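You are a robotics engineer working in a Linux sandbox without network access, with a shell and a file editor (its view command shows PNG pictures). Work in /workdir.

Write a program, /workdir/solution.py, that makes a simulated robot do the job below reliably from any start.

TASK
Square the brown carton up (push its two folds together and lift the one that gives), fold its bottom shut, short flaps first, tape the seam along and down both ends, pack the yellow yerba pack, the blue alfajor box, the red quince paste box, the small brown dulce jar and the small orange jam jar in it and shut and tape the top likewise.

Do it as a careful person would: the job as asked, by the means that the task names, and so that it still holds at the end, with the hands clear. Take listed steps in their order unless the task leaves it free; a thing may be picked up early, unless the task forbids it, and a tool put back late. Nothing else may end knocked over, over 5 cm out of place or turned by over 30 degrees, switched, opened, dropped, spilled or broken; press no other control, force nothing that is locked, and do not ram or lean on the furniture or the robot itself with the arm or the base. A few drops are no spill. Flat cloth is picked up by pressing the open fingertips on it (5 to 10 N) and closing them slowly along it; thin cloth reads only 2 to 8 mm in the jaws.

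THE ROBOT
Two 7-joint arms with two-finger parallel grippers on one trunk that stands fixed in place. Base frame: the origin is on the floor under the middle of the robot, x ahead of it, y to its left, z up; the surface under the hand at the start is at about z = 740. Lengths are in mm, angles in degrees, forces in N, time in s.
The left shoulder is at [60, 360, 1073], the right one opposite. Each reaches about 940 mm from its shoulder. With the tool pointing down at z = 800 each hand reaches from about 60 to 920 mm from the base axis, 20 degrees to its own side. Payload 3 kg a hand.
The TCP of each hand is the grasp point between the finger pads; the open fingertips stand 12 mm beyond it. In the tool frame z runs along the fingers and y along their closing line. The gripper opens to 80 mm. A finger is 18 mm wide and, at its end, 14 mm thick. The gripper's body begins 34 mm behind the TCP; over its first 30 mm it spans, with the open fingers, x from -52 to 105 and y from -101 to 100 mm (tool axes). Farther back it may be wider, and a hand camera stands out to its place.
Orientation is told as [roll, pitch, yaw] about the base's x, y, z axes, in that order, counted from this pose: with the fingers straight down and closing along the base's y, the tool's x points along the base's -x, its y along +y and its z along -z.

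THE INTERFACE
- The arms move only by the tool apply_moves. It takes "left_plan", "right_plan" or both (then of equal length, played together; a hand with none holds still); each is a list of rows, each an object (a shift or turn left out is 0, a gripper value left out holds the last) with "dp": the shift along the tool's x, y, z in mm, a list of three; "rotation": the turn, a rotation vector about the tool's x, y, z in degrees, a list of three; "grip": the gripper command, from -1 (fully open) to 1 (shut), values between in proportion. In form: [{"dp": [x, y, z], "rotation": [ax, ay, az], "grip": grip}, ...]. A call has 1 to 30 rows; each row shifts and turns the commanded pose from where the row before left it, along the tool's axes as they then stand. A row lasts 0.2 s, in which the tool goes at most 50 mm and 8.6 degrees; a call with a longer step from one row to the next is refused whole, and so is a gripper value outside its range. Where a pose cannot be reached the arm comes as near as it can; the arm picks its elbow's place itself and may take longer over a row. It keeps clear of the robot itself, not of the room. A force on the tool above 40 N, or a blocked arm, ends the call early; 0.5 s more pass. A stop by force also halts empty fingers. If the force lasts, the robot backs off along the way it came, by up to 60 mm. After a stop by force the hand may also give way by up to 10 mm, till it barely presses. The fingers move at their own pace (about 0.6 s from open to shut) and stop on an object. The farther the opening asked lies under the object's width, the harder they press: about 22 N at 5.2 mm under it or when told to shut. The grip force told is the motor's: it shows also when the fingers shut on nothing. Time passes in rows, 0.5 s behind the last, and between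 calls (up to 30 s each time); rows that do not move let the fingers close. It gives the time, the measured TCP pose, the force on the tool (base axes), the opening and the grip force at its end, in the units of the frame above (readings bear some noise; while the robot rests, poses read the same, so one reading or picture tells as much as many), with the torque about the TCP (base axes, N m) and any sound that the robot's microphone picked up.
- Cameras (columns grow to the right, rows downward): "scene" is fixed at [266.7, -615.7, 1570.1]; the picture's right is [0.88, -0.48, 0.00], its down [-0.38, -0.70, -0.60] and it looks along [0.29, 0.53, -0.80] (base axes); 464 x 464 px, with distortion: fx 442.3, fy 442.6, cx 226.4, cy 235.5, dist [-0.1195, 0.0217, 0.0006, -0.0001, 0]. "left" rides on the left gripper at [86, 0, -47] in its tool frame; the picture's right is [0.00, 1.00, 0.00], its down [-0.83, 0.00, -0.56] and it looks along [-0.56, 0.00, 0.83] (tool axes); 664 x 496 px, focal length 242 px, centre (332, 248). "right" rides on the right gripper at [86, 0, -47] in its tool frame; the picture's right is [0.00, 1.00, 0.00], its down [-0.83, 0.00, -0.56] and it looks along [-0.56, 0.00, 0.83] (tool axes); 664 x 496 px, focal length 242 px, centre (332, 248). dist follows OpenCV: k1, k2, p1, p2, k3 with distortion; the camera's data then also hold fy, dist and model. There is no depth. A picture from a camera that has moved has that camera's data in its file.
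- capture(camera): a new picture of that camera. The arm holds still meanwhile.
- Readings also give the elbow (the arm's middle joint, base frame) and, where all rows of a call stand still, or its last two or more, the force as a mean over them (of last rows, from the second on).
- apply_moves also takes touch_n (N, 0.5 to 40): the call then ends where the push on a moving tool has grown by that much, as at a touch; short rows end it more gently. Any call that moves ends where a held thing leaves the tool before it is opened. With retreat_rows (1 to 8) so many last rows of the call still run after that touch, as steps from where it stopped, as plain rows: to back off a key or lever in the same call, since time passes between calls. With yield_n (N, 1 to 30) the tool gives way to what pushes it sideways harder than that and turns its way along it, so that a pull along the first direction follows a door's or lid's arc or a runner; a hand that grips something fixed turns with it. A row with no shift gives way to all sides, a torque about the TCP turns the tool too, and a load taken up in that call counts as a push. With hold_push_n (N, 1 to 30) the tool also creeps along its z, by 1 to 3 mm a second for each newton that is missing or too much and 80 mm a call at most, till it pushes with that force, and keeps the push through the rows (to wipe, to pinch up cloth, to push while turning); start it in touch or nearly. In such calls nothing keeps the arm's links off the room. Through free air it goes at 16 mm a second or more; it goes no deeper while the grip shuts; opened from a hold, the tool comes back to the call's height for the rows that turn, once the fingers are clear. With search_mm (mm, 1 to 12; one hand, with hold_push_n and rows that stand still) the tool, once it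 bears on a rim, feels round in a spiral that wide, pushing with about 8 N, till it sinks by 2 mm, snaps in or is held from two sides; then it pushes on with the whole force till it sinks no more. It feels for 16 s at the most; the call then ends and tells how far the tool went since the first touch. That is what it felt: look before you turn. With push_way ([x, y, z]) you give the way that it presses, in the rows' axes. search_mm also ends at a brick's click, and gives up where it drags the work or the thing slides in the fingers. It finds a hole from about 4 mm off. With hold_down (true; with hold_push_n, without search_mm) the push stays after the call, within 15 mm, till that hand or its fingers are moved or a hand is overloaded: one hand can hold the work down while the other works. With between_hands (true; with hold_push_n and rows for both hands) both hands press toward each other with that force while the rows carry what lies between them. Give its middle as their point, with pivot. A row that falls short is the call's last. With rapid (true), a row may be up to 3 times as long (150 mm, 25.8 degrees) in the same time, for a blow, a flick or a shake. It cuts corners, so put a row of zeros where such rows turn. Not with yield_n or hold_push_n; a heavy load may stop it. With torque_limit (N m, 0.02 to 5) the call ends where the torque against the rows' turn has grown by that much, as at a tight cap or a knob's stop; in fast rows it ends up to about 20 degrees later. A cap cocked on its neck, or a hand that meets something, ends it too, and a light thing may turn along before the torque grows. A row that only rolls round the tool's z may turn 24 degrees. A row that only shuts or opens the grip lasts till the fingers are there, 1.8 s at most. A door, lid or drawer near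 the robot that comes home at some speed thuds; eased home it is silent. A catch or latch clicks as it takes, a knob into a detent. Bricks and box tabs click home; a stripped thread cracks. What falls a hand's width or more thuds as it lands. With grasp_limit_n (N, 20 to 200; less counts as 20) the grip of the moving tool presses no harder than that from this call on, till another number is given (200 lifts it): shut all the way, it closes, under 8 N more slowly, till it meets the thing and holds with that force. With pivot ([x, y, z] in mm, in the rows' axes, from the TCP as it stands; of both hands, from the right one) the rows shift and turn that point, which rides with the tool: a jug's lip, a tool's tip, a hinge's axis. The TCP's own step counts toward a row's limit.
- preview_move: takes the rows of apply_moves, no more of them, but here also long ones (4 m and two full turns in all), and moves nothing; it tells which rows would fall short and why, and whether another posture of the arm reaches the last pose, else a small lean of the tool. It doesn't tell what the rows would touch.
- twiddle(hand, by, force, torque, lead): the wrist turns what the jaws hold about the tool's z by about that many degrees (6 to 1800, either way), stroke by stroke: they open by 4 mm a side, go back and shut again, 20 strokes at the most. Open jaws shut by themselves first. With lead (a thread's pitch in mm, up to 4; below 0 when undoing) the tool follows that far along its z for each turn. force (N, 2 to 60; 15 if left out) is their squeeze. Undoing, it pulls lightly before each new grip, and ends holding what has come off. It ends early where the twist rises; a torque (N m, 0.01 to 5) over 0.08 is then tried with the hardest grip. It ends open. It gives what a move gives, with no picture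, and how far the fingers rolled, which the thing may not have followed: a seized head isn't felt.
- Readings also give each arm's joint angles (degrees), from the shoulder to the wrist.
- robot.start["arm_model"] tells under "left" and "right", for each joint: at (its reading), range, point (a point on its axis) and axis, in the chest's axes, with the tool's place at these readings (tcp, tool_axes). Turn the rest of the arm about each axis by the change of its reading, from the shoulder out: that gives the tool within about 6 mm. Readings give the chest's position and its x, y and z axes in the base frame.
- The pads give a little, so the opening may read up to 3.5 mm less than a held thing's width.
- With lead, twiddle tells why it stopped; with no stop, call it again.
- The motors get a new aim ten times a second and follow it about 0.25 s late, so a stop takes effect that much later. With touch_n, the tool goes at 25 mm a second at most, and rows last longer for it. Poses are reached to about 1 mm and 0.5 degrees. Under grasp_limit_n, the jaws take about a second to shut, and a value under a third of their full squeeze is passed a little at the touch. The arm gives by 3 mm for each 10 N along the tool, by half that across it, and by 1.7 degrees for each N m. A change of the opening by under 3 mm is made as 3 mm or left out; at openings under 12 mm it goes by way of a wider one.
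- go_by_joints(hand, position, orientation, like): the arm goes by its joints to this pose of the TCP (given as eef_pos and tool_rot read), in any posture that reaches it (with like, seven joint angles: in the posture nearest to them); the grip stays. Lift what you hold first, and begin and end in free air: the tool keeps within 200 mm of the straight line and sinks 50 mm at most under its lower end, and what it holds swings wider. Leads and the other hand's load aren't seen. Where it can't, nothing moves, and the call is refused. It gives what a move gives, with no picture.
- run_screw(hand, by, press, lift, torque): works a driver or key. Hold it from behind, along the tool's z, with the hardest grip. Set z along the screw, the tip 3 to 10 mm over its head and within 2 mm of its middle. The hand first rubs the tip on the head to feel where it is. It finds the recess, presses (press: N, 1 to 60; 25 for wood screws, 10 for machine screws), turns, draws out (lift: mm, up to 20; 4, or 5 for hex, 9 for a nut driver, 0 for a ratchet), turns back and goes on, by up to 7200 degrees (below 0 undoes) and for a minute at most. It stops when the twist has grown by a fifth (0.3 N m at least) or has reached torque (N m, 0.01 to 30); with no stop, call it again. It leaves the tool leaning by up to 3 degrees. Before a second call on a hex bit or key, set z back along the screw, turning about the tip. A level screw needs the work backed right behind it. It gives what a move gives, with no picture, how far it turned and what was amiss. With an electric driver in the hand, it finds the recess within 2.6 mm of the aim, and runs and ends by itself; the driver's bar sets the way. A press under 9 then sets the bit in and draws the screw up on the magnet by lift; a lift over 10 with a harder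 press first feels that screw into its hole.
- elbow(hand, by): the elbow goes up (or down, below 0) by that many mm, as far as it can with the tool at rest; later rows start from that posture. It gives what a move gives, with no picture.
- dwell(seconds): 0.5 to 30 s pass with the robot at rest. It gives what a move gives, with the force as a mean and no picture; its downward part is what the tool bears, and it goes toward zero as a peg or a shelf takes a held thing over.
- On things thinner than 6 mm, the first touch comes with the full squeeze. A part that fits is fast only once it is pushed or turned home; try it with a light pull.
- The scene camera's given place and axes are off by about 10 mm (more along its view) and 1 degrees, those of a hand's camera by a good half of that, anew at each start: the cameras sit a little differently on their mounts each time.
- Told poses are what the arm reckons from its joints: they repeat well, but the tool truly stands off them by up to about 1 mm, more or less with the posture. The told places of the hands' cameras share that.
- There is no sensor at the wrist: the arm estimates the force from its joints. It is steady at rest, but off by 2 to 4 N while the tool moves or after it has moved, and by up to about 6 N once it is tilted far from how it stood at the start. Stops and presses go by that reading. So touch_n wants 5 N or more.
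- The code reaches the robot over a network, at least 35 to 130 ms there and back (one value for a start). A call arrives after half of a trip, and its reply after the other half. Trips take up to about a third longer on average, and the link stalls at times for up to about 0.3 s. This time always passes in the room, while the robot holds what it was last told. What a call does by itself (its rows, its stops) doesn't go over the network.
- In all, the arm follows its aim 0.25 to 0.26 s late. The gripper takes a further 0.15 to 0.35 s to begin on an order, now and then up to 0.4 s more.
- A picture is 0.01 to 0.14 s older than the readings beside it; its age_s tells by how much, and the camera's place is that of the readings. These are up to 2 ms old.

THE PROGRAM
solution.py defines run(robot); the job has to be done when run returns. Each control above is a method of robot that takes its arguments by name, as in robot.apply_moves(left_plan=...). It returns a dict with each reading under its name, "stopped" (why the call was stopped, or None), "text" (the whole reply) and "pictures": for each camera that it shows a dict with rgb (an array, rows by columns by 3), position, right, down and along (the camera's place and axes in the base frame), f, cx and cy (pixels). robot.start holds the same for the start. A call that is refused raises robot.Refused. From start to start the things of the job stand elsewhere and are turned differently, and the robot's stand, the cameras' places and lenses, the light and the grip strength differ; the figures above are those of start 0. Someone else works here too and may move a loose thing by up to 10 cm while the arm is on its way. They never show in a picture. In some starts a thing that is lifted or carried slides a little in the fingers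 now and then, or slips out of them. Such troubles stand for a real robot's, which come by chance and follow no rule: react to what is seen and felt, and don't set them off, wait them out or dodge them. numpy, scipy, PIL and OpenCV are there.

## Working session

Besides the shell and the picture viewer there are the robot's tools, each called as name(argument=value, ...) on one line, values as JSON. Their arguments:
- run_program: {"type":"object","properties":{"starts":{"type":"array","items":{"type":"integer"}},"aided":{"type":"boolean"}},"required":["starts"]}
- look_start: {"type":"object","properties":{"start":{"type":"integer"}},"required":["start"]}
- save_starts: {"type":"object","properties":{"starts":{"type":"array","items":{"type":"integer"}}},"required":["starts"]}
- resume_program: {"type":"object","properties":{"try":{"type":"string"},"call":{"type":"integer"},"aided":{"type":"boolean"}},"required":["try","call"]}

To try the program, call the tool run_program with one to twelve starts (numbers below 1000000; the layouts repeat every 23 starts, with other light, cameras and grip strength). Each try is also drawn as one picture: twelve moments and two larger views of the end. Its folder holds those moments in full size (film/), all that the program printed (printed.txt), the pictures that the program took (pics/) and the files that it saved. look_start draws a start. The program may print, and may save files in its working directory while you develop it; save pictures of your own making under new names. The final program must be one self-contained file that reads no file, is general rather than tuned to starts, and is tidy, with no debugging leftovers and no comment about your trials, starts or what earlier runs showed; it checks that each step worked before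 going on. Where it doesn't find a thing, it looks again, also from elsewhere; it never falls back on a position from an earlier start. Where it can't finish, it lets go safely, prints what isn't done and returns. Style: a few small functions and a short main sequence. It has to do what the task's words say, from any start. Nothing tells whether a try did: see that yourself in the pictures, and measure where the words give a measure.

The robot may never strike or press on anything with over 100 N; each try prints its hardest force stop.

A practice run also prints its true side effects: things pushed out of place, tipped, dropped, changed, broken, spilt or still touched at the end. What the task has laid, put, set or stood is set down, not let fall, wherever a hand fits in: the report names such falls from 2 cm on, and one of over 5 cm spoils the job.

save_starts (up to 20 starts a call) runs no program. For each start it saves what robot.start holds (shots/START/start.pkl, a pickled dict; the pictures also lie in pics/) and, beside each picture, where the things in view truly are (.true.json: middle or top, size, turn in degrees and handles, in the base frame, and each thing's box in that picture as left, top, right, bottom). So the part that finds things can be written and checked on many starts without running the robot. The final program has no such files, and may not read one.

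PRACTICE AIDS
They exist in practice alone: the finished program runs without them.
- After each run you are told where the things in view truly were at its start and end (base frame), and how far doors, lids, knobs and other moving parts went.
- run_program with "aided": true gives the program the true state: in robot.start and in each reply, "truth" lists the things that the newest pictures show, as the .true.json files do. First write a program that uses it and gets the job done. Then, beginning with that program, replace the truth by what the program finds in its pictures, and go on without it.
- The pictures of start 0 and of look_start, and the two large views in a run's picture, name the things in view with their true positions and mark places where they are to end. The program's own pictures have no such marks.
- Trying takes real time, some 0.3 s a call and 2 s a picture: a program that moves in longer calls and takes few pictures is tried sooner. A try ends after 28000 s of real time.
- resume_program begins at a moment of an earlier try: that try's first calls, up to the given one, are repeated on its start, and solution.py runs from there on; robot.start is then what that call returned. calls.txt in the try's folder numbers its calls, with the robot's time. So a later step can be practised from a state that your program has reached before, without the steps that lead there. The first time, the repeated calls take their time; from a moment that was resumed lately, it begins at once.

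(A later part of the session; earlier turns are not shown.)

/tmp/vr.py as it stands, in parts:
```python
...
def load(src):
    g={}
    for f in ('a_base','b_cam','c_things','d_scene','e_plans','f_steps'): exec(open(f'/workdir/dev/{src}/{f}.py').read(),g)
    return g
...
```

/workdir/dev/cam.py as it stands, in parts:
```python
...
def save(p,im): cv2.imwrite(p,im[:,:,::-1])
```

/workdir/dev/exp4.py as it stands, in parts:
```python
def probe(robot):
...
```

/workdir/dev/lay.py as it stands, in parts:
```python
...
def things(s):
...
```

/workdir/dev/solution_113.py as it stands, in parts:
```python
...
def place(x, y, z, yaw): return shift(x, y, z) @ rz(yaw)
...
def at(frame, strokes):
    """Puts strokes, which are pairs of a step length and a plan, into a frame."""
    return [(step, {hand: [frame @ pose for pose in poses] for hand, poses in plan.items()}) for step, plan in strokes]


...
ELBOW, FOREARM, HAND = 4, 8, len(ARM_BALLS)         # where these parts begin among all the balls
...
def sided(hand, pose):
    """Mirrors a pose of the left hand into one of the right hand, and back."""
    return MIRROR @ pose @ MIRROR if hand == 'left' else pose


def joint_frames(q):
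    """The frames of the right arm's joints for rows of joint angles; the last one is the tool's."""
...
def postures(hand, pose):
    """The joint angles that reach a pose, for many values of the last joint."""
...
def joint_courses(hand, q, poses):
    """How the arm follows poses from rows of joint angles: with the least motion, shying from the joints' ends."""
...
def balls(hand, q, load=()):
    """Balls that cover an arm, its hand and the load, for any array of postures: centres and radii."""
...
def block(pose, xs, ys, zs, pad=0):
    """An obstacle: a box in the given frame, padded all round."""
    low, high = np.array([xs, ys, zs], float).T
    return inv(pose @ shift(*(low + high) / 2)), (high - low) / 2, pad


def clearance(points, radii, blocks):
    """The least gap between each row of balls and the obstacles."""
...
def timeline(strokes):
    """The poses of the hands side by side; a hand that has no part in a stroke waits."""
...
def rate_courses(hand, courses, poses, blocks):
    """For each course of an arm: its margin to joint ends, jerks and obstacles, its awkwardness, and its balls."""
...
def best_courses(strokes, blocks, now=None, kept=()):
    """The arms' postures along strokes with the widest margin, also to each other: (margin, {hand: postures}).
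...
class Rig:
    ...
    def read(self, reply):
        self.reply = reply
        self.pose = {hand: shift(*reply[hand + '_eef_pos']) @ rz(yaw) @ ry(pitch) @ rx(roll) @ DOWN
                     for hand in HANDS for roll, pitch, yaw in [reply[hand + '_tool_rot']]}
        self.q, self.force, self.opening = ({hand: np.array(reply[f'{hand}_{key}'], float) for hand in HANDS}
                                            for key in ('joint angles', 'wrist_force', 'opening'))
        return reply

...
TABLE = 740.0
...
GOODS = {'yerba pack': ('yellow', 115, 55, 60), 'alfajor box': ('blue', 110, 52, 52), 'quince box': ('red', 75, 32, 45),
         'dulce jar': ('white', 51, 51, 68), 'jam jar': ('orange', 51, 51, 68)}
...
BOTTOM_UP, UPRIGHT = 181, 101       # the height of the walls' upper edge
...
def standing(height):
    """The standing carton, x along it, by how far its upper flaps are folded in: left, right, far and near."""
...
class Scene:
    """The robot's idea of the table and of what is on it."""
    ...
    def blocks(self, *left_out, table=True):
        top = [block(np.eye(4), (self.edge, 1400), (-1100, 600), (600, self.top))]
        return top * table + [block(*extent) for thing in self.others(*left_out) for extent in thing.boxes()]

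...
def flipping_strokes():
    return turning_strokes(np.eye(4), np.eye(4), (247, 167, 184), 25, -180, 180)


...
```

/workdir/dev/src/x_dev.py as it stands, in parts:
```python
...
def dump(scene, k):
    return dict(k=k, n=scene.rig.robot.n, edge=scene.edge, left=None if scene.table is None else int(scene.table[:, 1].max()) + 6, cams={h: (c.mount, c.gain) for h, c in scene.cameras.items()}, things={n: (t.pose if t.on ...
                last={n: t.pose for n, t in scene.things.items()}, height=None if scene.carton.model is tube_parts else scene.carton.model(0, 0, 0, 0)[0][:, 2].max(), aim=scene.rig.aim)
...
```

```bash
cd /workdir; ls runs/114_start5023 runs/114_start5023/film; awk '$2>400 && $2<620' runs/114_start5023/calls.txt | awk '{printf "%s:%s:%s ", $1,$2,substr($4,1,3)}'; echo; ls runs/114_start5023/pics/*.png | xargs -n1 basename | tr '\n' ' '; grep -n -A32 'def turning_strokes\|def flipping_strokes' dev/src/e_plans.py | head -90; cat dev/src/x_dev.py
```

```text
runs/114_start5023:
calls.txt
film
film.png
pics
printed.txt
solution.py

runs/114_start5023/film:
00_0s.png
01_32s.png
02_91s.png
03_134s.png
04_189s.png
05_264s.png
06_413s.png
07_571s.png
08_712s.png
09_834s.png
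10_1029s.png
11_1171s.png
255:400.4:app 256:401.9:go_ 257:403.5:go_ 258:405.0:go_ 259:406.5:go_ 260:408.1:go_ 261:409.6:go_ 262:411.2:go_ 263:412.8:go_ 264:413.5:app 265:413.6:cap 266:413.7:cap 267:416.4:app 268:417.9:go_ 269:419.6:go_ 270:421.2:go_ 271:422.8:go_ 272:424.4:go_ 273:425.9:go_ 274:427.7:app 275:427.7:cap 276:427.8:cap 277:430.1:app 278:431.5:app 279:435.4:app 280:437.6:app 281:438.4:app 282:439.9:go_ 283:441.3:go_ 284:442.9:go_ 285:444.3:go_ 286:445.8:go_ 287:447.2:go_ 288:448.7:go_ 289:449.5:app 290:449.5:cap 291:449.6:cap 292:451.3:app 293:452.9:go_ 294:454.4:go_ 295:456.0:go_ 296:457.5:go_ 297:458.9:go_ 298:460.4:go_ 299:461.8:go_ 300:462.6:app 301:462.7:cap 302:462.8:cap 303:465.2:app 304:466.1:app 305:467.5:app 306:469.3:app 307:475.9:app 308:481.0:app 309:482.0:app 310:483.4:app 311:485.7:app 312:487.2:dwe 313:488.2:app 314:489.4:app 315:490.4:app 316:491.3:app 317:494.7:app 318:498.1:app 319:499.2:app 320:500.8:go_ 321:502.3:go_ 322:503.7:go_ 323:505.1:go_ 324:506.4:go_ 325:507.9:go_ 326:509.4:go_ 327:510.9:go_ 328:512.4:go_ 329:513.8:go_ 330:514.6:app 331:514.7:cap 332:514.8:cap 333:516.5:app 334:518.2:go_ 335:519.7:go_ 336:521.2:go_ 337:522.8:go_ 338:524.3:go_ 339:525.7:go_ 340:527.2:go_ 341:528.0:app 342:528.0:cap 343:528.1:cap 344:530.3:app 345:531.5:app 346:532.8:app 347:534.6:app 348:541.2:app 349:546.4:app 350:547.5:app 351:549.1:app 352:550.5:app 353:551.6:app 354:553.0:go_ 355:554.6:go_ 356:556.0:go_ 357:557.3:go_ 358:558.8:go_ 359:560.3:go_ 360:561.8:go_ 361:563.2:go_ 362:564.6:go_ 363:566.1:go_ 364:567.5:go_ 365:568.2:app 366:568.3:cap 367:568.4:cap 368:570.5:dwe 369:571.3:app 370:572.3:app 371:573.0:app 372:574.0:app 373:574.8:app 374:575.5:app 375:576.3:app 376:577.2:go_ 377:578.0:go_ 378:578.8:app 379:578.9:cap 380:578.9:cap 381:580.5:app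 382:582.1:go_ 383:583.6:go_ 384:585.1:go_ 385:586.6:go_ 386:588.1:go_ 387:589.5:go_ 388:591.0:go_ 389:591.8:app 390:591.8:cap 391:591.9:cap 392:594.0:app 393:595.0:app 394:596.3:app 395:598.1:app 396:604.8:app 397:610.0:app 398:611.3:app 399:612.9:app 400:614.3:app 401:615.4:app 402:617.0:go_ 403:618.4:go_ 404:619.9:go_ 
000_left.png 000_right.png 000_scene.png 007_left.png 008_right.png 019_left.png 020_right.png 029_left.png 030_right.png 041_left.png 043_right.png 051_left.png 052_right.png 058_left.png 059_right.png 072_left.png 073_right.png 080_left.png 081_right.png 094_left.png 095_right.png 106_left.png 107_right.png 129_left.png 130_right.png 141_left.png 142_right.png 169_left.png 170_right.png 180_left.png 181_right.png 197_left.png 198_right.png 203_left.png 204_right.png 217_left.png 218_right.png 229_left.png 230_right.png 244_left.png 245_right.png 250_right.png 264_left.png 265_right.png 305_left.png 306_right.png 315_left.png 316_right.png 331_left.png 332_right.png 343_left.png 344_right.png 375_left.png 376_right.png 386_left.png 387_right.png 411_left.png 412_right.png 425_left.png 426_right.png 436_left.png 437_right.png 460_left.png 461_right.png 470_left.png 471_right.png 486_left.png 487_right.png 497_left.png 498_right.png 511_left.png 512_right.png 517_left.png 536_left.png 537_right.png 545_left.png 573_left.png 574_right.png 585_left.png 612_left.png 613_right.png 623_left.png 641_left.png 642_right.png 652_left.png 671_left.png 672_right.png 678_left.png 679_right.png 689_left.png 690_right.png 718_left.png 719_right.png 724_right.png 739_left.png 740_right.png 777_left.png 778_right.png 49:def turning_strokes(start, end, size, contact, roll, turn):
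50-    """The fingertips of both hands clamp a box of this size, carry it while turning it about y, and set it down."""
51-    def tip(angle, gap):
52-        lean = 14 * cos(angle)
53-        wall = shift(0, size[1] / 2 + gap + 9 * abs(sin(lean)))
54-        return wall @ ry(angle) @ rx(lean - 90) @ rz(90) @ DOWN @ shift(0, 0, -12)
55-
56-    def clamp(*stations):
57-        frames = [blend(start, end, f) @ shift(*apply(shift(0, 0, z) @ ry(turn * f), (0, 0, contact)))
58-                  for f, z, _ in stations]
59-        return pair(frames, [tip(roll + turn * f, gap) for f, _, gap in stations])
60-
61-    first, top, last = size[2] / 2, np.hypot(size[0], size[2]) / 2 + 15, size[0 if turn == 90 else 2] / 2
62-    near, away, press = clamp((0, first, 22)), clamp((1, last - 1, 22)), -4.5
63-    return [(40, {hand: [raised(near[hand][0], 130), *near[hand]] for hand in HANDS}), (8, clamp((0, first, 6))),
64-            (3, clamp((0, first, press))), (15, clamp((0, top, press))),
65-            (20, clamp(*((f, top, press) for f in np.linspace(0, 1, 13)), (1, last + 8, press))),
66-            (3, clamp((1, last - 1, press))), (6, away), (40, {hand: [raised(away[hand][0], 130)] for hand in HANDS})]
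67-
68-
69-def standing_up_strokes(tube, angle, end):
70-    start = tube @ shift(0, -115 * cos(angle) / sin(angle))
71-    return turning_strokes(start, end @ rz(-90), (260, 247, 167), 32, -45, 90)
72-
73-
74:def flipping_strokes():
75-    return turning_strokes(np.eye(4), np.eye(4), (247, 167, 184), 25, -180, 180)
76-
77-
78-def shifting_strokes(start, end, diagonal=1, camera=0):
79-    """The open fingers of both hands close in on two opposite corners, and slide the shut carton along."""
80-    def cage(*stations):
81-        return {hand: [blend(start, end, f) @ rz(yaw) @ corner @ place(gap - 31, 0, up, camera + yaw) @ DOWN
82-                       for f, gap, up in stations] for hand, yaw in zip(HANDS, (0, 180))}
83-
84-    corner = place(123.5 * diagonal, 83.5, BOTTOM_UP - 10, 90 - 45 * diagonal)
85-    return [(25, cage((0, 25, 100), (0, 25, 0))), (6, cage((0, 1.5, 0))),
86-            (12, cage(*((f, 1.5, 0) for f in np.linspace(0, 1, 9)))), (20, cage((1, 25, 0), (1, 25, 100)))]
87-
88-
89-def sliding_strokes(start, end, height, hand, side, camera):
90-    """A hand pinches the standing long flap on one side and slides the carton along."""
91-    pinch = shift(0, 81.75 * side, height + 62) @ rz(camera) @ DOWN
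92-    way = [blend(start, end, f) @ pinch for f in np.linspace(0, 1, 9)]
93-    return [(20, {hand: [raised(way[0], 70), way[0]]}), (15, {hand: way[1:]}), (30, {hand: [raised(way[-1], 70)]})]
94-
95-
96-def on_flap(half, hinge, r, angle, across=0):
97-    """A point on the outside of the flap that is hinged at y = half and folded in by the angle."""
98-    return shift(across, half, hinge) @ rx(angle) @ shift(0, 2, r) @ rx(-angle)
99-
100-
101-def end_push(r, angle, lean, height, across, yaw, pitch):
102-    """The inner finger of the open hand on the short flap at the end to which y points."""
103-    tip = on_flap(121.5, height - 2, r, angle, across) @ rx(-lean)
104-    return tip @ shift(0, 50) @ rz(yaw) @ ry(pitch) @ DOWN @ shift(0, 0, -11)
105-
106-


import json, pickle, base64, time, traceback
np.set_printoptions(suppress=True, precision=1, linewidth=200)
TRUE = {'carton': 'brown carton', 'leaflet': 'carton leaflet', 'tape gun': 'red tape gun', 'tray': 'green parts tray', 'yerba pack': 'yellow yerba pack', 'alfajor box': 'blue alfajor box',
        'quince box': 'red quince paste box', 'dulce jar': 'small brown dulce jar', 'jam jar': 'small orange jam jar'}
LOG = open('log.txt', 'w')
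def log(*a): print(*a, file=LOG, flush=True)
class Spy:
    def __init__(self, robot, n):
        self.r, self.start, self.Refused, self.n, self.T, self.seen, self.pics = robot, robot.start, robot.Refused, n, {}, {}, {}
        self.note(robot.start); self.fmax = 0
    def note(self, rep):
        self.last = rep; self.grip = rep.get('right_grip_force', getattr(self, 'grip', 0))
        for t in rep.get('truth', []): self.T[t['name']] = t; self.seen[t['name']] = self.n
    def __getattr__(self, name):
        def call(**k):
            self.n += 1
            try: rep = getattr(self.r, name)(**k)
            except self.Refused as e: log('REFUSED', self.n, name, str(e)[:200], {a: np.round(b).tolist() for a, b in k.items() if a in ('position', 'like')}); raise
            self.note(rep)
            if name == 'capture': self.pics[self.n] = dict(self.T)
            else:
                f = [np.round(rep[h + '_wrist_force']).astype(int).tolist() for h in HANDS]; self.fmax = max(self.fmax, *norm(np.array(f)))
                heard = [l for l in rep['text'].splitlines() if l.startswith('heard')]
                log(' ', self.n, name[:5], *[str(np.round(rep[h + '_joint angles']).astype(int).tolist()).replace(' ', '') for h in HANDS if h + '_plan' in k and name == 'apply_moves'], ''.join(h[0] for h in HANDS if h + '_plan' in k) or k.get('hand', ''), *[str(x).replace(' ', '') for x in f], rep['left_opening'], rep['right_opening'], (rep['stopped'] or '')[:150], *heard)
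            return rep
        return call
def flaps(T):
    return ' '.join(n.split()[3][0].upper() + n.split()[2][0] + f"{t['now']:.0f}" for n, t in sorted(T.items(), key=lambda i: i[0].split()[::-1]) if n.startswith('brown carton') and n.endswith('flap') and 'now' in t) + \
        ''.join(f" w{t['now']:.0f}" for n, t in T.items() if n == 'brown carton left wall' and 'now' in t)
_spot, _find = Scene.spot, Scene.recognise
Scene.qs = []
def spot(self, thing, views, anywhere):
    RECORDS.append(dict(dump(self, 0), name=thing.name, anywhere=anywhere, truth=dict(self.rig.robot.T), seen=dict(self.rig.robot.seen), views=[v.tag for v in views]))
    r = _spot(self, thing, views, anywhere); self.qs.append(round(float(r[2]), 2)); return r
RECORDS, _look = [], Scene.look
def look(self, hand):
    v = _look(self, hand); v.tag = (len(self.rig.robot.pics), hand, cv2.imencode('.png', v.robot)[1].tobytes()); return v
Scene.look = look
def find(self, thing, views):
    self.qs = []; spy = self.rig.robot
    try: return _find(self, thing, views)
    finally:
        t = spy.T.get(TRUE[thing.name]); err = ''
        if t and thing.pose is not None:
            d = apply(inv(thing.pose), t['centre'])[:2]; a = wrap(t['yaw'] - heading(thing.pose), 180)
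            if thing.name == 'carton':
                if thing.model is tube_parts: a = wrap(a + 90, 180)
                else:
                    w = [apply(inv(thing.pose), spy.T[n]['centre'])[:2] for n in ('brown carton', 'brown carton back wall', 'brown carton left wall', 'brown carton right wall') if spy.n - spy.seen.get(n, -9) < 2]
                    d = np.mean([p - np.sign(p) * ([0, 81.75] if abs(p[1]) > abs(p[0]) else [121.75, 0]) for p in w], 0) if w else d
            err = f"err {d} {0 if 'jar' in thing.name else a:.1f}" + (f" age{spy.n - spy.seen[t['name']]}" if spy.n - spy.seen[t['name']] > 1 else '')
        log('F', spy.n, thing.name, None if thing.pose is None else np.round([*thing.pose[:2, 3], heading(thing.pose)]), np.round(thing.shape) if len(thing.shape) else '', self.qs, err, flaps(spy.T) if thing.name == 'carton' else '')
Scene.spot, Scene.recognise = spot, find
_cs = Scene.choose_site
def cs(self, *a):
    s = _cs(self, *a); log('SITE', np.round([*s[:2, 3], heading(s)])); return s
Scene.choose_site = cs
_move = Rig.move
def _loud_move(self, plan, *a, **k):
    try: return _move(self, plan, *a, **k)
    except Trouble: log('TROUBLE', [l[:260] for l in self.reply['text'].splitlines() if 'short' in l or 'stop' in l][:2], self.q['left'].round(), self.q['right'].round(), [np.round(self.gaps(h, self.q[h][None], [])).ravel().tolist() for h in HANDS]); raise
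Rig.move = _loud_move
def dump(scene, k):
    return dict(k=k, n=scene.rig.robot.n, edge=scene.edge, left=None if scene.table is None else int(scene.table[:, 1].max()) + 6, cams={h: (c.mount, c.gain) for h, c in scene.cameras.items()}, things={n: (t.pose if t.on_table or n == 'carton' else None, t.shape) for n, t in scene.things.items()},
                last={n: t.pose for n, t in scene.things.items()}, height=None if scene.carton.model is tube_parts else scene.carton.model(0, 0, 0, 0)[0][:, 2].max(), aim=scene.rig.aim)
def restore(scene, S):
    scene.edge, scene.top = S['edge'], TABLE; scene.rig.aim = S['aim']; left = S.get('left', 400)
    scene.table = box(range(scene.edge, scene.edge + 800, 6), range(left - 1200, left, 6), [TABLE])
    for h, c in scene.cameras.items(): c.mount, c.gain = S['cams'][h]
    for n, t in scene.things.items(): t.pose, t.shape = S['things'][n]; t.on_table = t.pose is not None
    if S['height']: scene.carton.model = standing(int(S['height']))
def logged(f):
    def g(*a):
        r = f(*a); log('V', f.__name__, np.round(np.array(r, float), 2).tolist()); return r
    return g
tape_shares, seen_inside, edge_contrast = logged(tape_shares), logged(seen_inside), logged(edge_contrast)
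def in_hand(rig):
    if not IN_HAND: return
    spy = rig.robot; spy.capture(camera='right'); t = spy.T['red tape gun']; G = inv(rig.pose['right'] @ inv(GUN_GRASP))
    log('G', spy.n, apply(G, t['centre']) - [0, 0, 29], apply(G, t['handles'][0]) - [-93, -17, 29], 'grip', spy.grip)
_follow = Rig.follow
def follow(self, strokes):
    heard = _follow(self, strokes)
    if len(self.load['right']) and any('right' in plan for _, plan in strokes): in_hand(self)
    return heard
Rig.follow = follow
_reach = Scene.reach
def reach(self, *a):
    self.qs = []; _reach(self, *a); log('R', self.qs)
Scene.reach = reach
RESUME, LAST, IN_HAND = None, 99, True
def run(robot):
    S = RESUME and pickle.loads(base64.b64decode(RESUME))
    spy = Spy(robot, S['n'] if S else 0); scene = Scene(Rig(spy)); t0 = time.time()
    if S: restore(scene, S)
    def loud(step):
        def f(*a):
            try: step(*a)
            except Trouble as e: log('RETRY', spy.n, e); raise
        return f
    try:
        for k, (name, step, *details) in enumerate(STEPS):
            if S and k < S['k']: continue
            if k > LAST: break
            pickle.dump(dump(scene, k), open(f'state{k}.pkl', 'wb')); log('STEP', k, name, spy.n); spy.fmax = 0
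            require(succeeds(scene, name, loud(step), *details), 'gave up')
            log('DONE', k, f'fmax {spy.fmax:.0f}')
        print('all done', spy.n, round(time.time() - t0))
    except Exception as e:
        log('FAILED', '' if isinstance(e, Trouble) else traceback.format_exc()[-900:]); print('failed at', name, spy.n, repr(e)[:200])
        for c in ('left', 'right', 'scene'): spy.capture(camera=c)
    open('npics.txt', 'w').write(str(len(spy.pics)))
    pickle.dump(RECORDS, open('records.pkl', 'wb'))
_ts = taping_strokes
def taping_strokes(height, press=0, longer=0):
    if longer or press: log('L', press, round(longer, 1))
    return _ts(height, press, longer)
_take = take
def take(scene, thing):
    h = _take(scene, thing); log('H', thing.name, h, scene.rig.opening['left']); return h
```

```bash
cd /workdir; grep -l -i 'something outside' runs/*/printed.txt runs/*/log.txt 2>/dev/null | tail -20; echo; grep -h -o 'the arm was blocked[^;]*' runs/*/printed.txt runs/*/log.txt 2>/dev/null | sort | uniq -c
```

```text
runs/044_start2/printed.txt
runs/068_start9/printed.txt
runs/072_start15/printed.txt
runs/088_start66/printed.txt
runs/092_start27/printed.txt
runs/104_start2016/printed.txt
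runs/114_start5023/printed.txt
runs/068_start9/log.txt
runs/072_start15/log.txt
runs/074_start17/log.txt
runs/088_start32/log.txt
runs/088_start66/log.txt
runs/092_start27/log.txt
runs/104_start2016/log.txt

     30 the arm was blocked
      1 the arm was blocked (arm near the other arm)
      1 the arm was blocked (arm near the robot's body)
      2 the arm was blocked (forearm on something outside)
     28 the arm was blocked (hand on something outside)
```

```bash
cd /workdir; cat > solution.py <<'EOF'
import pickle
def run(robot):
    print(robot.start['text'][:1500])
    out = [robot.start]
    for c in ('scene', 'left', 'right'):
        out.append(robot.capture(camera=c))
    pickle.dump(out, open('probe.pkl', 'wb'))
EOF
```

```text
(no output)
```

resume_program(try="114_start5023", call=311, aided=true)

```text
start 5023: the program ran to its end; ended at 486 s after 3 calls; force stops 0; side effects: encomienda is still touched; encomienda back is still touched; picture: runs/115_start5023/film.png
truly, at the start (base frame, mm): yellow yerba pack middle [558.0, 169.0, 775.0], turned 101.0 degrees; brown carton inside top [370.0, -174.0, 823.0], turned -79.0 degrees; blue alfajor box middle [468.0, 151.0, 771.0], turned 101.0 degrees; red quince paste box middle [690.0, 196.0, 767.0], turned 101.0 degrees; small brown dulce jar middle [642.0, 133.0, 779.0], turned 101.0 degrees; small orange jam jar middle [621.0, 235.0, 779.0], turned 101.0 degrees; carton leaflet middle [721.0, -226.0, 873.0], turned -84.0 degrees; green parts tray middle [571.0, 172.0, 746.0], turned 101.0 degrees; brown carton back top flap middle [532.0, -306.0, 751.0], turned to 0.0 degrees (shut 90.0, open 0.0); brown carton back wall middle [443.0, -323.0, 751.0], turned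 to 178.0 degrees (shut 90.0, open 0.0); brown carton front top flap middle [503.0, -149.0, 742.0], turned to 0.0 degrees (shut 90.0, open 0.0); brown carton left top flap middle [492.0, -110.0, 748.0], turned to 0.0 degrees (shut 90.0, open 0.0); brown carton back bottom flap middle [353.0, -339.0, 751.0], turned to 0.0 degrees (shut 90.0, open 0.0); brown carton left wall middle [406.0, -126.0, 748.0], turned to 2.0 degrees (shut 90.0, open 0.0); red tape gun middle [423.0, -575.0, 769.0], turned 16.0 degrees; brown carton front bottom flap middle [324.0, -182.0, 742.0], turned to 0.0 degrees (shut 90.0, open 0.0)
truly, at the end (base frame, mm): brown carton middle [431.0, -92.0, 796.0], turned 20.0 degrees; yellow yerba pack middle [559.0, 169.0, 775.0], turned 102.0 degrees; brown carton inside top [458.0, -168.0, 750.0], turned 20.0 degrees; red quince paste box middle [691.0, 196.0, 767.0], turned 102.0 degrees; small brown dulce jar middle [643.0, 133.0, 779.0], turned 102.0 degrees; small orange jam jar middle [622.0, 235.0, 779.0], turned 102.0 degrees; brown carton back wall middle [493.0, -244.0, 792.0], turned to 92.4 degrees (shut 90.0, open 0.0); brown carton front top flap middle [431.0, -94.0, 887.0], turned to 0.7 degrees (shut 90.0, open 0.0); brown carton back top flap middle [493.0, -245.0, 884.0], turned to 0.5 degrees (shut 90.0, open 0.0); brown carton back bottom flap middle [478.0, -204.0, 743.0], turned to 90.2 degrees (shut 90.0, open 0.0); brown carton front bottom flap middle [444.0, -129.0, 745.0], turned to 90.3 degrees (shut 90.0, open 0.0); brown carton right bottom flap middle [538.0, -140.0, 747.0], turned to 90.0 degrees (shut 90.0, open 0.0); brown carton left bottom flap middle [385.0, -193.0, 747.0], turned to 90.0 degrees (shut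 90.0, open 0.0); brown carton right wall middle [576.0, -126.0, 794.0], turned to 87.6 degrees (shut 90.0, open 0.0); brown carton left wall middle [347.0, -210.0, 794.0], turned to 87.6 degrees (shut 90.0, open 0.0); brown carton left top flap middle [348.0, -212.0, 882.0], turned to -0.0 degrees (shut 90.0, open 0.0)
truly, parts that move: brown carton back top flap turns from 90 (shut) to 0 (open) degrees: 0 at the start, -0.1 to 1.5 on the way, 0.5 at the end; brown carton back wall turns from 90 (shut) to 0 (open) degrees: 178 at the start, 45.8 to 178 on the way, 92.4 at the end; brown carton front top flap turns from 90 (shut) to 0 (open) degrees: 0 at the start, 0 to 1.7 on the way, 0.7 at the end; brown carton left top flap turns from 90 (shut) to 0 (open) degrees: 0 at the start, 0 to 0 on the way, -0 at the end; brown carton back bottom flap turns from 90 (shut) to 0 (open) degrees: 0 at the start, 0 to 90.3 on the way, 90.2 at the end; brown carton left wall turns from 90 (shut) to 0 (open) degrees: 2 at the start, 2 to 134.2 on the way, 87.6 at the end; brown carton front bottom flap turns from 90 (shut) to 0 (open) degrees: 0 at the start, -0.2 to 90.3 on the way, 90.3 at the end; brown carton left bottom flap turns from 90 (shut) to 0 (open) degrees: 0 at the start, 0 to 165.2 on the way, 90 at the end
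time: 485.7
left_eef_pos: [427.3, -77.6, 827.7]
left_tool_rot: [-1.0, 76.4, 109.1]
left_wrist_force: [-0.6, -2.0, -5.3]
left_torque: [-0.4, -0.11, 0.35]
left_opening: 50.0
left_grip_force: 0.0
left_joint angles: [-33.0, 78.3, 65.4, 127.3, 148.2, 25.3, -55.8]
left_elbow: [366.1, 469.1, 1103.0]
right_eef_pos: [497.0, -259.0, 813.0]
right_tool_rot: [1.5, 76.1, -68.5]
right_wrist_force: [-3.6, -0.1, -0.6]
right_torque: [-0.15, -0.18, -0.62]
right_opening: 50.0
right_grip_force: 0.0
right_joint angles: [4.1, 39.4, -14.0, 119.4, 63.5, 93.9, 15.4]
right_elbow: [323.1, -360.8, 1266.0]
left joints allow a turn about the tool's z of: [210.0, -200.0]
right joints allow a turn about the tool's z of: [100.0, -230.0]
the left forearm leant on something, up to 47 N
chest position: [0.1, 0.1, 1073.1]
chest axes: [[1.0, 0.0, 0.0], [0.0, 1.0, 0.0], [0.0, 0.0, 1.0]]
hardest press of base, trunk or arm so far: 47 N
stops so far: 3
stopped in row 4 (left hand): the arm was blocked (forearm on something outside); the commanded pose is now the measured one
```

```bash
cd /workdir; cp dev/solution_113.py solution.py; ls -d runs/115*; ls runs/115*/ runs/115*/pics | tail -30
```

```text
runs/115_start5023
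runs/115_start5023/:
calls.txt
film
film.png
pics
printed.txt
probe.pkl
solution.py

runs/115_start5023/pics:
356_scene.json
356_scene.png
357_left.json
357_left.png
358_right.json
358_right.png
```

```bash
cd /workdir; md5sum solution.py; cat > /tmp/p.py <<'EOF'
import pickle, numpy as np
exec(open('/workdir/dev/solution_113.py').read())
np.set_printoptions(suppress=True, precision=0, linewidth=200)
o = pickle.load(open('/workdir/runs/115_start5023/probe.pkl','rb'))
q = np.array(o[0]['left_joint angles'])
c, r = balls('left', q)
T = {}
for rep in o:
    for t in rep.get('truth', []): T[t['name']] = t
for n in T:
    if 'carton' not in n: print(n, T[n]['centre'], T[n]['yaw'], T[n].get('size'), T[n].get('foot_top_z'))
alf = block(place(468,151,740,101), (-50,50), (-22,22), (0,57))
print(GOODS)
for k in range(HAND+2): print(k, c[k], r[k], 'bottom', round(c[k][2]-r[k]), 'gap alf', round(float(clearance(c[k:k+1], r[k:k+1], [alf]))))
F = joint_frames(q[None])[0]
for f in F: print(sided('left', f)[:3,3])
from PIL import Image
ims=[Image.fromarray(x['pictures'][c]['rgb']) for x,c in zip(o[1:],('scene','left','right'))]
W=Image.new('RGB',(928+664,992)); W.paste(ims[0].resize((928,928),Image.LANCZOS),(0,0)); W.paste(ims[1],(928,0)); W.paste(ims[2],(928,496)); W.save('/tmp/m.png')
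EOF
python3 /tmp/p.py
```

```text
dd3768620254ae2d43cd679788e43bb6  solution.py
yellow yerba pack [559.0, 169.0, 775.0] 102.0 [115.0, 55.0, 60.0] [745.0, 805.0]
blue alfajor box [470.0, 150.0, 771.0] 101.0 [110.0, 52.0, 52.0] [745.0, 797.0]
red quince paste box [691.0, 196.0, 767.0] 102.0 [75.0, 32.0, 45.0] [745.0, 790.0]
small brown dulce jar [643.0, 133.0, 779.0] 102.0 [51.0, 51.0, 68.0] [745.0, 812.0]
small orange jam jar [622.0, 235.0, 779.0] 102.0 [51.0, 51.0, 68.0] [745.0, 812.0]
green parts tray [572.0, 171.0, 746.0] 102.0 [200.0, 300.0, 13.0] [740.0, 753.0]
{'yerba pack': ('yellow', 115, 55, 60), 'alfajor box': ('blue', 110, 52, 52), 'quince box': ('red', 75, 32, 45), 'dulce jar': ('white', 51, 51, 68), 'jam jar': ('orange', 51, 51, 68)}
0 [ 104.  293. 1073.] 75.0 bottom 998 gap alf 368
1 [  16.  427. 1073.] 75.0 bottom 998 gap alf 479
2 [ 188.  443. 1105.] 62.0 bottom 1043 gap alf 405
3 [ 254.  486. 1121.] 62.0 bottom 1059 gap alf 410
4 [ 370.  447. 1148.] 62.0 bottom 1086 gap alf 375
5 [ 363.  492. 1059.] 62.0 bottom 997 gap alf 340
6 [ 445.  411. 1068.] 58.0 bottom 1010 gap alf 285
7 [ 442.  349. 1036.] 58.0 bottom 978 gap alf 224
8 [468. 290. 946.] 38.0 bottom 908 gap alf 134
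9 [466. 225. 912.] 46.0 bottom 866 gap alf 71
10 [468. 154. 863.] 53.0 bottom 810 gap alf 13
11 [413. 134. 948.] 52.0 bottom 896 gap alf 104
12 [352. 145. 889.] 48.0 bottom 841 gap alf 83
13 [363.  99. 873.] 46.0 bottom 827 gap alf 73
14 [383.  43. 859.] 45.0 bottom 814 gap alf 65
[  60.  360. 1073.]
[  60.  360. 1073.]
[  60.  360. 1073.]
[ 366.  469. 1103.]
[430. 126. 925.]
[430. 126. 925.]
[427. -77. 828.]
```

View /tmp/m.png

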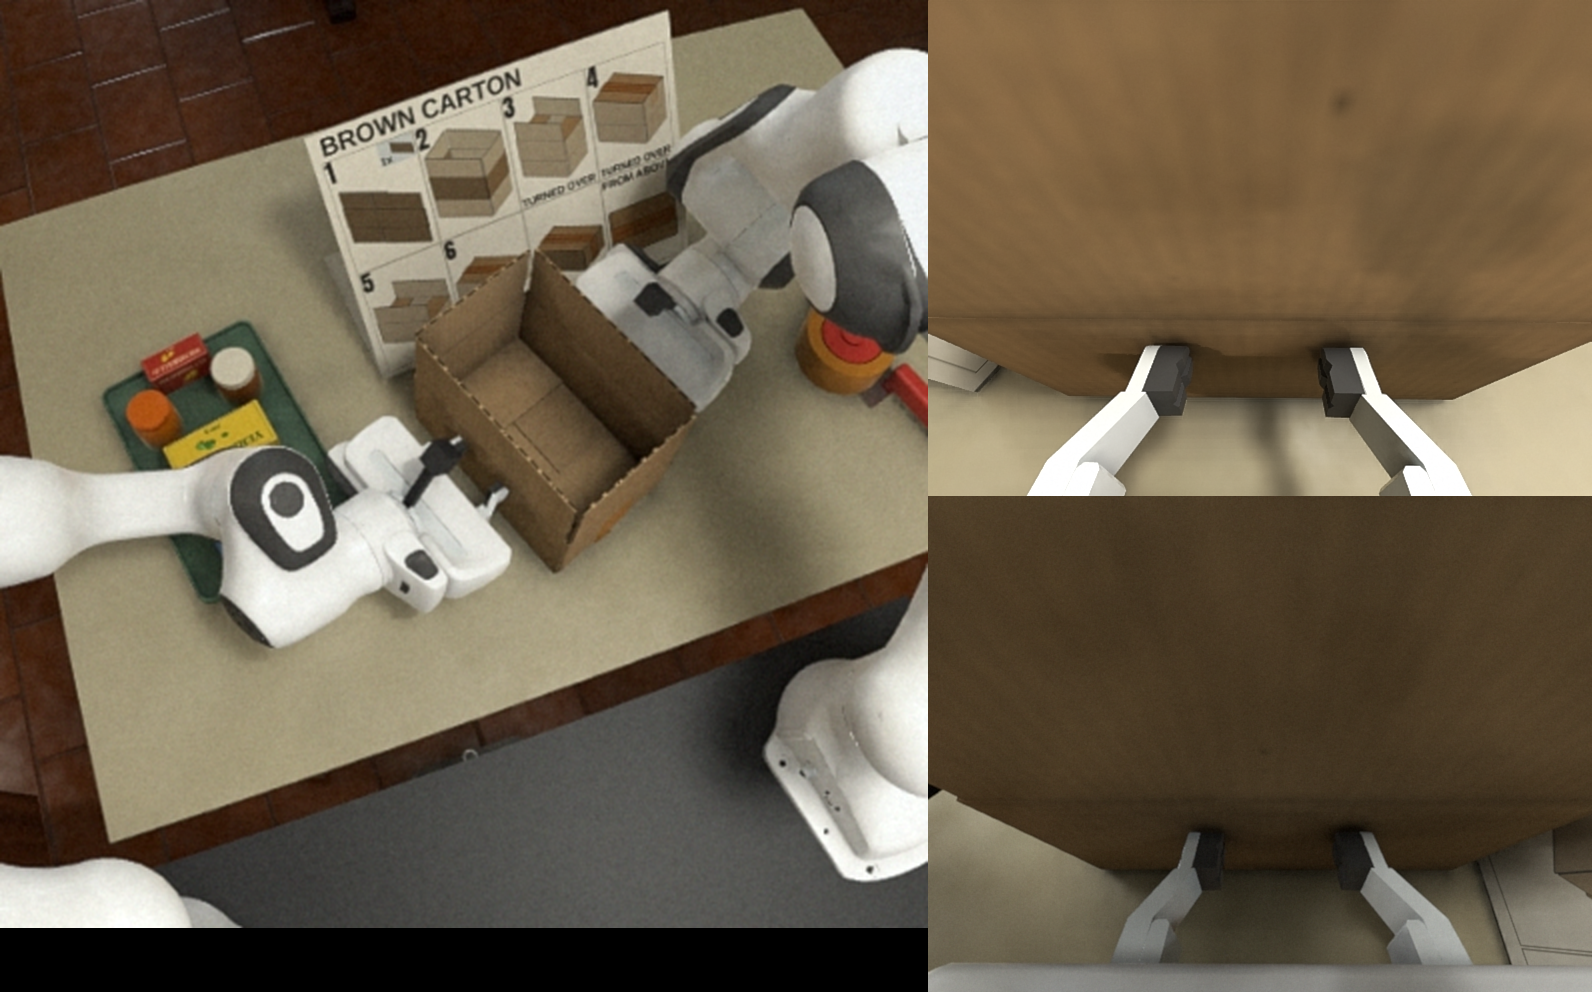

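```bash
cd /workdir; grep -l 'forearm on' runs/*/printed.txt runs/*/log.txt; cat dev/mk2.sh; cat dev/mock.py; sed -n '/^class Thing/,$p' dev/src/c_things.py
```

```text
runs/044_start2/printed.txt
runs/114_start5023/printed.txt
runs/115_start5023/printed.txt
#!/bin/bash
cd /workdir/dev; printf '%s\n' "$@" | xargs -P2 -I{} sh -c 'python3 mock.py {} 2>&1 | tr "\n" " " | sed "s/The carton is packed and taped./OK/" | sed -E "s/ [0-9]+s  / /g" | sed -E "s,\([0-9]+ -[0-9]+ -?[0-9]+\) g[0-9]+ m\[[12][0-9]\,[123][0-9]\],,g" | cut -c1-420; echo' | grep --line-buffered .
import sys,json,time,numpy as np
SRC='/workdir/dev/src/'
for f in ('a_base','b_cam','c_things','d_scene','e_plans','f_steps'): exec(compile(open(SRC+f+'.py').read(),f,'exec'))
np.set_printoptions(suppress=True,precision=1,linewidth=200)
import pickle,warnings; warnings.simplefilter('ignore')
LAY=json.load(open('/workdir/dev/layouts.json'))
class Mock:
    class Refused(Exception): pass
    def __init__(s,start):
        S=pickle.load(open(f'/workdir/shots/{start}/start.pkl','rb')); s.q={h:np.array(S[h+'_joint angles']) for h in HANDS}
        s.p={h:sided(h,joint_frames(s.q[h][None])[0,-1]) for h in HANDS}; s.o={h:80. for h in HANDS}; s.start=s.rep(); s.n=0; s.low=99
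    def rep(s,stop=None):
        r={'stopped':stop,'text':'heard rip'}
        for h in HANDS:
            e=Rotation.from_matrix((s.p[h]@DOWN)[:3,:3]).as_euler('xyz',degrees=True)
            r.update({h+'_eef_pos':s.p[h][:3,3],h+'_tool_rot':e,h+'_joint angles':s.q[h],h+'_wrist_force':[0,0,0],h+'_opening':s.o[h],h+'_grip_force':35})
        return r
    def apply_moves(s,left_plan=None,right_plan=None,**k):
        s.n+=1
        P={h:r for h,r in (('left',left_plan),('right',right_plan)) if r}
        for i in range(len(next(iter(P.values())))):
            for h,rows in P.items():
                r=rows[i]
                if 'grip' in r: s.o[h]=40*(1-r['grip']); continue
                p=s.p[h]@shift(*r['dp'])@spin(r['rotation']); q=joint_courses(h,s.q[h][None],[p])[0,0]
                s.note('lim',np.minimum(q-LOW,HIGH-q).min()); s.note('jerk',35-np.abs(q-s.q[h]).max())
                s.p[h],s.q[h]=p,q
            g=ball_gaps(*balls('left',s.q['left']),*balls('right',s.q['right'])); s.note('hh',g[HAND:,HAND:].min()); g[HAND:,HAND:]=99; s.note('arm',g.min()-12)
        return s.rep()
    def note(s,k,v):
        if hasattr(s,'G'): k=s.step+':'+k; s.G[k]=min(s.G.get(k,99),round(v))
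    def dwell(s,seconds): return s.rep()
    def go_by_joints(s,hand,position,orientation,like):
        s.n+=1; s.q[hand]=np.array(like); s.p[hand]=sided(hand,joint_frames(s.q[hand][None])[0,-1]); return s.rep()
def survey(self):
    L=LAY[str(self.start)]; self.edge=L['edge']
    if self.rig: self.rig.robot.rig=self.rig
    for n,t in self.things.items(): t.pose=place(*L[n][:2],TABLE,L[n][2]); t.on_table=True; self.top=TABLE
def find(self,thing,views=None,hands=HANDS):
    if not views: self.watch(thing,hands)
    return []
Scene.look=lambda s,h:None; Scene.find=find; require=lambda c,t:(None if c or 'reach' not in t else print(' OUT',end='')); tape_shares=lambda *a:[0,0,0]; seen_inside=lambda *a:1; Scene.spot=lambda s,t,v,a:(t.pose,t.shape,1)
STEPS[0]=('look',survey)
_cs=Scene.choose_site
def cs(self,places,costs,tasks,spheres,slide=None):
    t=time.time(); s=_cs(self,places,costs,list(tasks),spheres,slide); plans=[joined(k) for k in tasks]; B=self.blocks(self.carton,table=False)
    g=min([least_gap(swept([s],spheres),B)]+[least_gap(swept([s@p for p in P],HAND_BALLS),B) for pl in plans for P in pl.values()])
    m=[round(best_courses(at(s,k),self.blocks(self.carton))[0]) for k in tasks]
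    print(f'  ({s[0,3]:.0f} {s[1,3]:.0f} {heading(s):.0f}) g{g:.0f} m{m[:4]+[min(m[4:])] if len(m)>4 else m} {time.time()-t:.0f}s'.replace(', ',','),end='',flush=True)
    return s
Scene.choose_site=cs
_cg=choose_grasp
_take=take
def take(sc,th):
    h=_take(sc,th)
    if 'alf' in th.name: print(' H',h,end='')
    return h
def choose_grasp(sc,th):
    r=_cg(sc,th); l=np.degrees(np.arcsin(r[0][1][2,1]))
    if (not r[2] or abs(l)>7) and getattr(sc,'said',0)!=(th.name,r[2],round(l)): print(f' [{th.name[:3]} {int(r[2])} l{l:.0f}]',end=''); sc.said=(th.name,r[2],round(l))
    return r
edge_contrast=lambda *a:1
_gs=Rig.go_straight
def gs(s,hand,*a):
    r=_gs(s,hand,*a)
    if not r: print(f' J{s.robot.step}',end='')
    return r
Rig.go_straight=gs
_ea=easiest
def easiest(sc,ch,th):
    r=_ea(sc,ch,th)
    if len(ch)>=4: B=sc.blocks(sc.carton); print(f' cage{[c is r for c in ch].index(True)}:{best_courses(r,B)[0]:.0f}/{least_gap(np.vstack([swept(p,HAND_BALLS) for p in joined(r).values()]),B):.0f}',end='')
    return r
_succ=succeeds
def succeeds(scene,name,*a):
    scene.rig.robot.step=str([s[0] for s in STEPS].index(name)); return _succ(scene,name,*a)
if __name__=='__main__':
  for st in map(int,sys.argv[1:]):
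    Scene.start=st; r=Mock(st); r.G={}; t=time.time(); print(st,LAY[str(st)]['edge'],end=''); run(r); print({k:g for k,g in r.G.items() if g<8},f'{time.time()-t:.0f}s')
class Thing:
    """Something on the table: its colour, the parts that have it, the boxes to keep clear of, and where it was seen."""

    def __init__(self, name, colour, model, boxes=None, shape=(), turn=90, size=None):
        self.name, self.colour, self.model, self.fixed, self.shape, self.turn = name, colour, model, boxes, shape, turn
        self.size, self.pose, self.on_table = size, None, False
        self.home = None                            # from where it was taken, until it is put back
        self.left_at = None                         # where the hand was when the thing last left it

    def boxes(self):
        corners = np.vstack(self.model(*self.shape))
        local = self.fixed or [(np.eye(4), *zip(corners.min(0), corners.max(0)))]
        return [(self.pose @ frame, *spans) for frame, *spans in local]

    def middle(self):
        return np.mean([apply(frame, box(*spans)) for frame, *spans in self.boxes()], (0, 1))


def good(name, toppled=False):
    """A good as it stands or, if that makes a difference, on its side; a jar then lies along x."""
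    colour, length, width, height = GOODS[name]
    if toppled and height > width + 10:
        length, width, height = max(length, height), width if 'jar' in name else height, width
    top, half = TRAY_FLOOR + height, np.array([[-length, length], [-width, width]]) / 2
    shown, boxes = box(*half - [-0.7, 0.7], (TRAY_FLOOR + 1, top - 1)), [(np.eye(4), *half, (0, top))]
    if length == width:
        shown = drum(0, 0, width / 2 - 1, (top - (4 if colour == 'white' else 28), top - 2.5))
        boxes = [(rz(yaw), half[0], 0.42 * half[1], (0, top)) for yaw in range(0, 180, 45)]
    elif 'jar' in name:
        ends = TRAY_FLOOR + 1, TRAY_FLOOR + length - 1
        colour, shown = 'amber or white', apply(LYING, drum(0, 0, width / 2 - 1, ends))
    return Thing(name, colour, lambda: [shown], boxes, turn=90 * (length > width), size=(length, width, height))


def tape_gun(overturned=False):
    """Its handle and its roll's hub are red. When it lies overturned, its steel plate hides most of the hub."""
    frame, handle = np.eye(4), box((-152, -23.8), (-27, -7), (16, 44))
    parts = [drum(36.3, 9.3, 38, (53.4, 53.9)), handle]
    if overturned:
        frame, hub = shift(0, 0, 56) @ ry(-3.7) @ rx(180), drum(36.3, 9.3, 38, (4, 4.5))
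        parts = [apply(frame, handle), apply(frame, hub[hub[:, 1] > 25])]
    boxes = [(frame, (-153, -20), (-30, -4), (0, 45)), (frame, (-19, 89), (-45, 63), (0, 58)),
             (frame, (80, 153), (-63, 10), (0, 58))]
    return Thing('tape gun', 'red', lambda: parts, boxes, turn=180)


def inventory():
    tray = [np.vstack([drum(x, y, 15, (0, 12)) for x in (-85, 85) for y in (-135, 135)])]
    return [Thing('carton', 'card', tube_parts, shape=(2,), turn=50),
            Thing('leaflet', 'white', lambda: [apply(ry(36), box((0, 2), (-210, 210), (0, 328)))],
                  [(ry(36), (0, 60), (-210, 210), (0, 328))], turn=20),
            tape_gun(), *map(good, GOODS), Thing('tray', 'green', lambda: tray)]
```

```bash
cd /workdir; cat > /tmp/p.py <<'EOF'
import pickle, numpy as np, json, warnings; warnings.simplefilter('ignore')
exec(open('/workdir/dev/solution_113.py').read())
np.set_printoptions(suppress=True, precision=0, linewidth=200)
LAY=json.load(open('/workdir/dev/layouts.json')); L=LAY[str(5023%23)]; print(L)
sc=Scene(None); sc.edge=L['edge']; sc.top=TABLE
for n,t in sc.things.items(): t.pose=place(*L[n][:2],TABLE,L[n][2]); t.on_table=True
site=place(462,-168,TABLE,20); sc.carton.pose=site; sc.carton.model=standing(BOTTOM_UP); sc.carton.shape=(90,)*4
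st=at(site,flipping_strokes()); B=sc.blocks(sc.carton)
m,C=best_courses(st,B); print(m); print(C['left'][::3], C['left'][-5:])
poses=timeline(st)['left']; starts=postures('left',poses[0]); co=joint_courses('left',starts[::len(starts)//60+1],poses); r=rate_courses('left',co,poses,B)
cen,rad=balls('left',co); cl=clearance(cen[:,:,ELBOW:HAND],rad[ELBOW:HAND],B).min(1)
for k in np.argsort(-r[0])[:22]: print(co[k,0],co[k,-5],round(r[0][k]),round(r[1][k],1),'clear',round(cl[k]))
EOF
python3 /tmp/p.py
cat > solution.py <<'EOF'
def run(robot):
    print([l for l in robot.start['text'].splitlines() if 'left_joint' in l or 'left_eef' in l])
EOF
```

```text
{'edge': 202, 'leaflet': [628, -243, 6], 'carton': [413.0, -165.0, 11.0], 'yerba pack': [558.0, 169.0, 101.0], 'alfajor box': [468.0, 151.0, 101.0], 'quince box': [690.0, 196.0, 101.0], 'dulce jar': [642.0, 133.0, 101.0], 'jam jar': [621.0, 235.0, 101.0], 'tape gun': [423.0, -575.0, 16.0], 'tray': [571.0, 172.0, 101.0]}
2.7627077668227287
[[ -48.  -11.   92.  146.  144.   52. -151.]
 [ -78.  -25.  123.  146.  152.   67. -152.]
 [ -84.  -35.  131.  140.  158.   71. -150.]
 [ -78.  -20.  123.  142.  150.   59. -151.]
 [ -86.  -21.  128.  141.  143.   66. -128.]
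 [ -93.  -24.  132.  140.  143.   75. -107.]
 [ -99.  -27.  138.  140.  148.   81.  -88.]
 [-104.  -27.  145.  141.  154.   82.  -69.]
 [-108.  -25.  151.  141.  159.   76.  -51.]
 [-109.  -23.  154.  141.  161.   68.  -30.]
 [-109.  -21.  154.  140.  158.   62.   -6.]
 [-109.  -21.  154.  140.  151.   61.   19.]
 [-108.  -35.  154.  136.  156.   71.   19.]
 [-104.  -18.  147.  144.  149.   62.   19.]] [[-108.  -35.  154.  136.  156.   71.   19.]
 [-108.  -34.  152.  140.  155.   74.   18.]
 [-106.  -26.  149.  143.  152.   69.   19.]
 [-104.  -18.  147.  144.  149.   62.   19.]
 [-102.  -10.  145.  145.  146.   55.   20.]]
[ -48.  -11.   92.  146.  144.   52. -151.] [-108.  -35.  154.  136.  156.   71.   19.] 3 3.7 clear 74
[ -47.  -14.   91.  146.  144.   54. -148.] [-108.  -35.  154.  136.  156.   71.   19.] 3 3.7 clear 74
[ -46.  -18.   90.  147.  145.   56. -145.] [-108.  -35.  154.  136.  156.   71.   19.] 3 3.7 clear 74
[ -46.  -23.   90.  147.  146.   58. -142.] [-108.  -35.  154.  136.  156.   71.   19.] 3 3.7 clear 74
[ -46.  -27.   90.  148.  146.   60. -139.] [-108.  -35.  154.  136.  156.   71.   19.] 3 3.7 clear 74
[ -56.   -3.  100.  145.  143.   48. -157.] [-108.  -35.  154.  136.  156.   71.   19.] 3 3.7 clear 74
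[ -45.  -31.   90.  148.  147.   63. -136.] [-108.  -35.  154.  136.  156.   71.   19.] 3 3.8 clear 74
[ -45.  -35.   90.  149.  148.   65. -133.] [-108.  -35.  153.  136.  156.   71.   19.] 2 3.8 clear 74
[ -45.  -39.   90.  149.  150.   67. -130.] [-108.  -35.  153.  136.  156.   71.   19.] 1 3.8 clear 74
[ -45.  -43.   90.  149.  151.   68. -127.] [-108.  -35.  153.  136.  156.   71.   19.] 0 3.9 clear 74
[ -45.  -47.   91.  150.  152.   70. -124.] [-108.  -35.  153.  136.  156.   71.   19.] -1 3.9 clear 74
[ -44.  -51.   91.  150.  153.   72. -121.] [-108.  -35.  153.  136.  156.   71.   19.] -2 4.0 clear 74
[ -44.  -54.   91.  150.  155.   73. -119.] [-108.  -35.  153.  136.  156.   71.   19.] -4 4.1 clear 74
[ -44.  -58.   91.  151.  156.   75. -116.] [-108.  -35.  153.  136.  156.   71.   19.] -5 4.1 clear 74
[ -44.  -62.   92.  151.  158.   76. -113.] [-108.  -36.  153.  136.  156.   71.   19.] -6 4.2 clear 74
[ -44.  -66.   92.  151.  159.   78. -110.] [-108.  -36.  153.  136.  156.   71.   19.] -7 4.2 clear 74
[ -43.  -69.   93.  151.  161.   79. -107.] [-108.  -36.  153.  136.  156.   71.   19.] -9 4.3 clear 74
[ -43.  -73.   93.  152.  163.   80. -104.] [-108.  -36.  153.  136.  156.   71.   19.] -10 4.4 clear 74
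[ -11.    1.   55.  145.  143.   46. -160.] [-32.  81.  64. 125. 147.  25. -56.] -14 3.8 clear -6
[ -41.    8.   84.  144.  143.   42. -166.] [-33.  84.  65. 124. 148.  23. -60.] -22 4.1 clear -14
[ -42.   11.   85.  143.  143.   40. -169.] [-34.  85.  65. 124. 149.  22. -62.] -26 4.2 clear -18
[ -43.   15.   86.  143.  144.   38. -172.] [-35.  88.  65. 123. 150.  21. -66.] -33 4.6 clear -25
```

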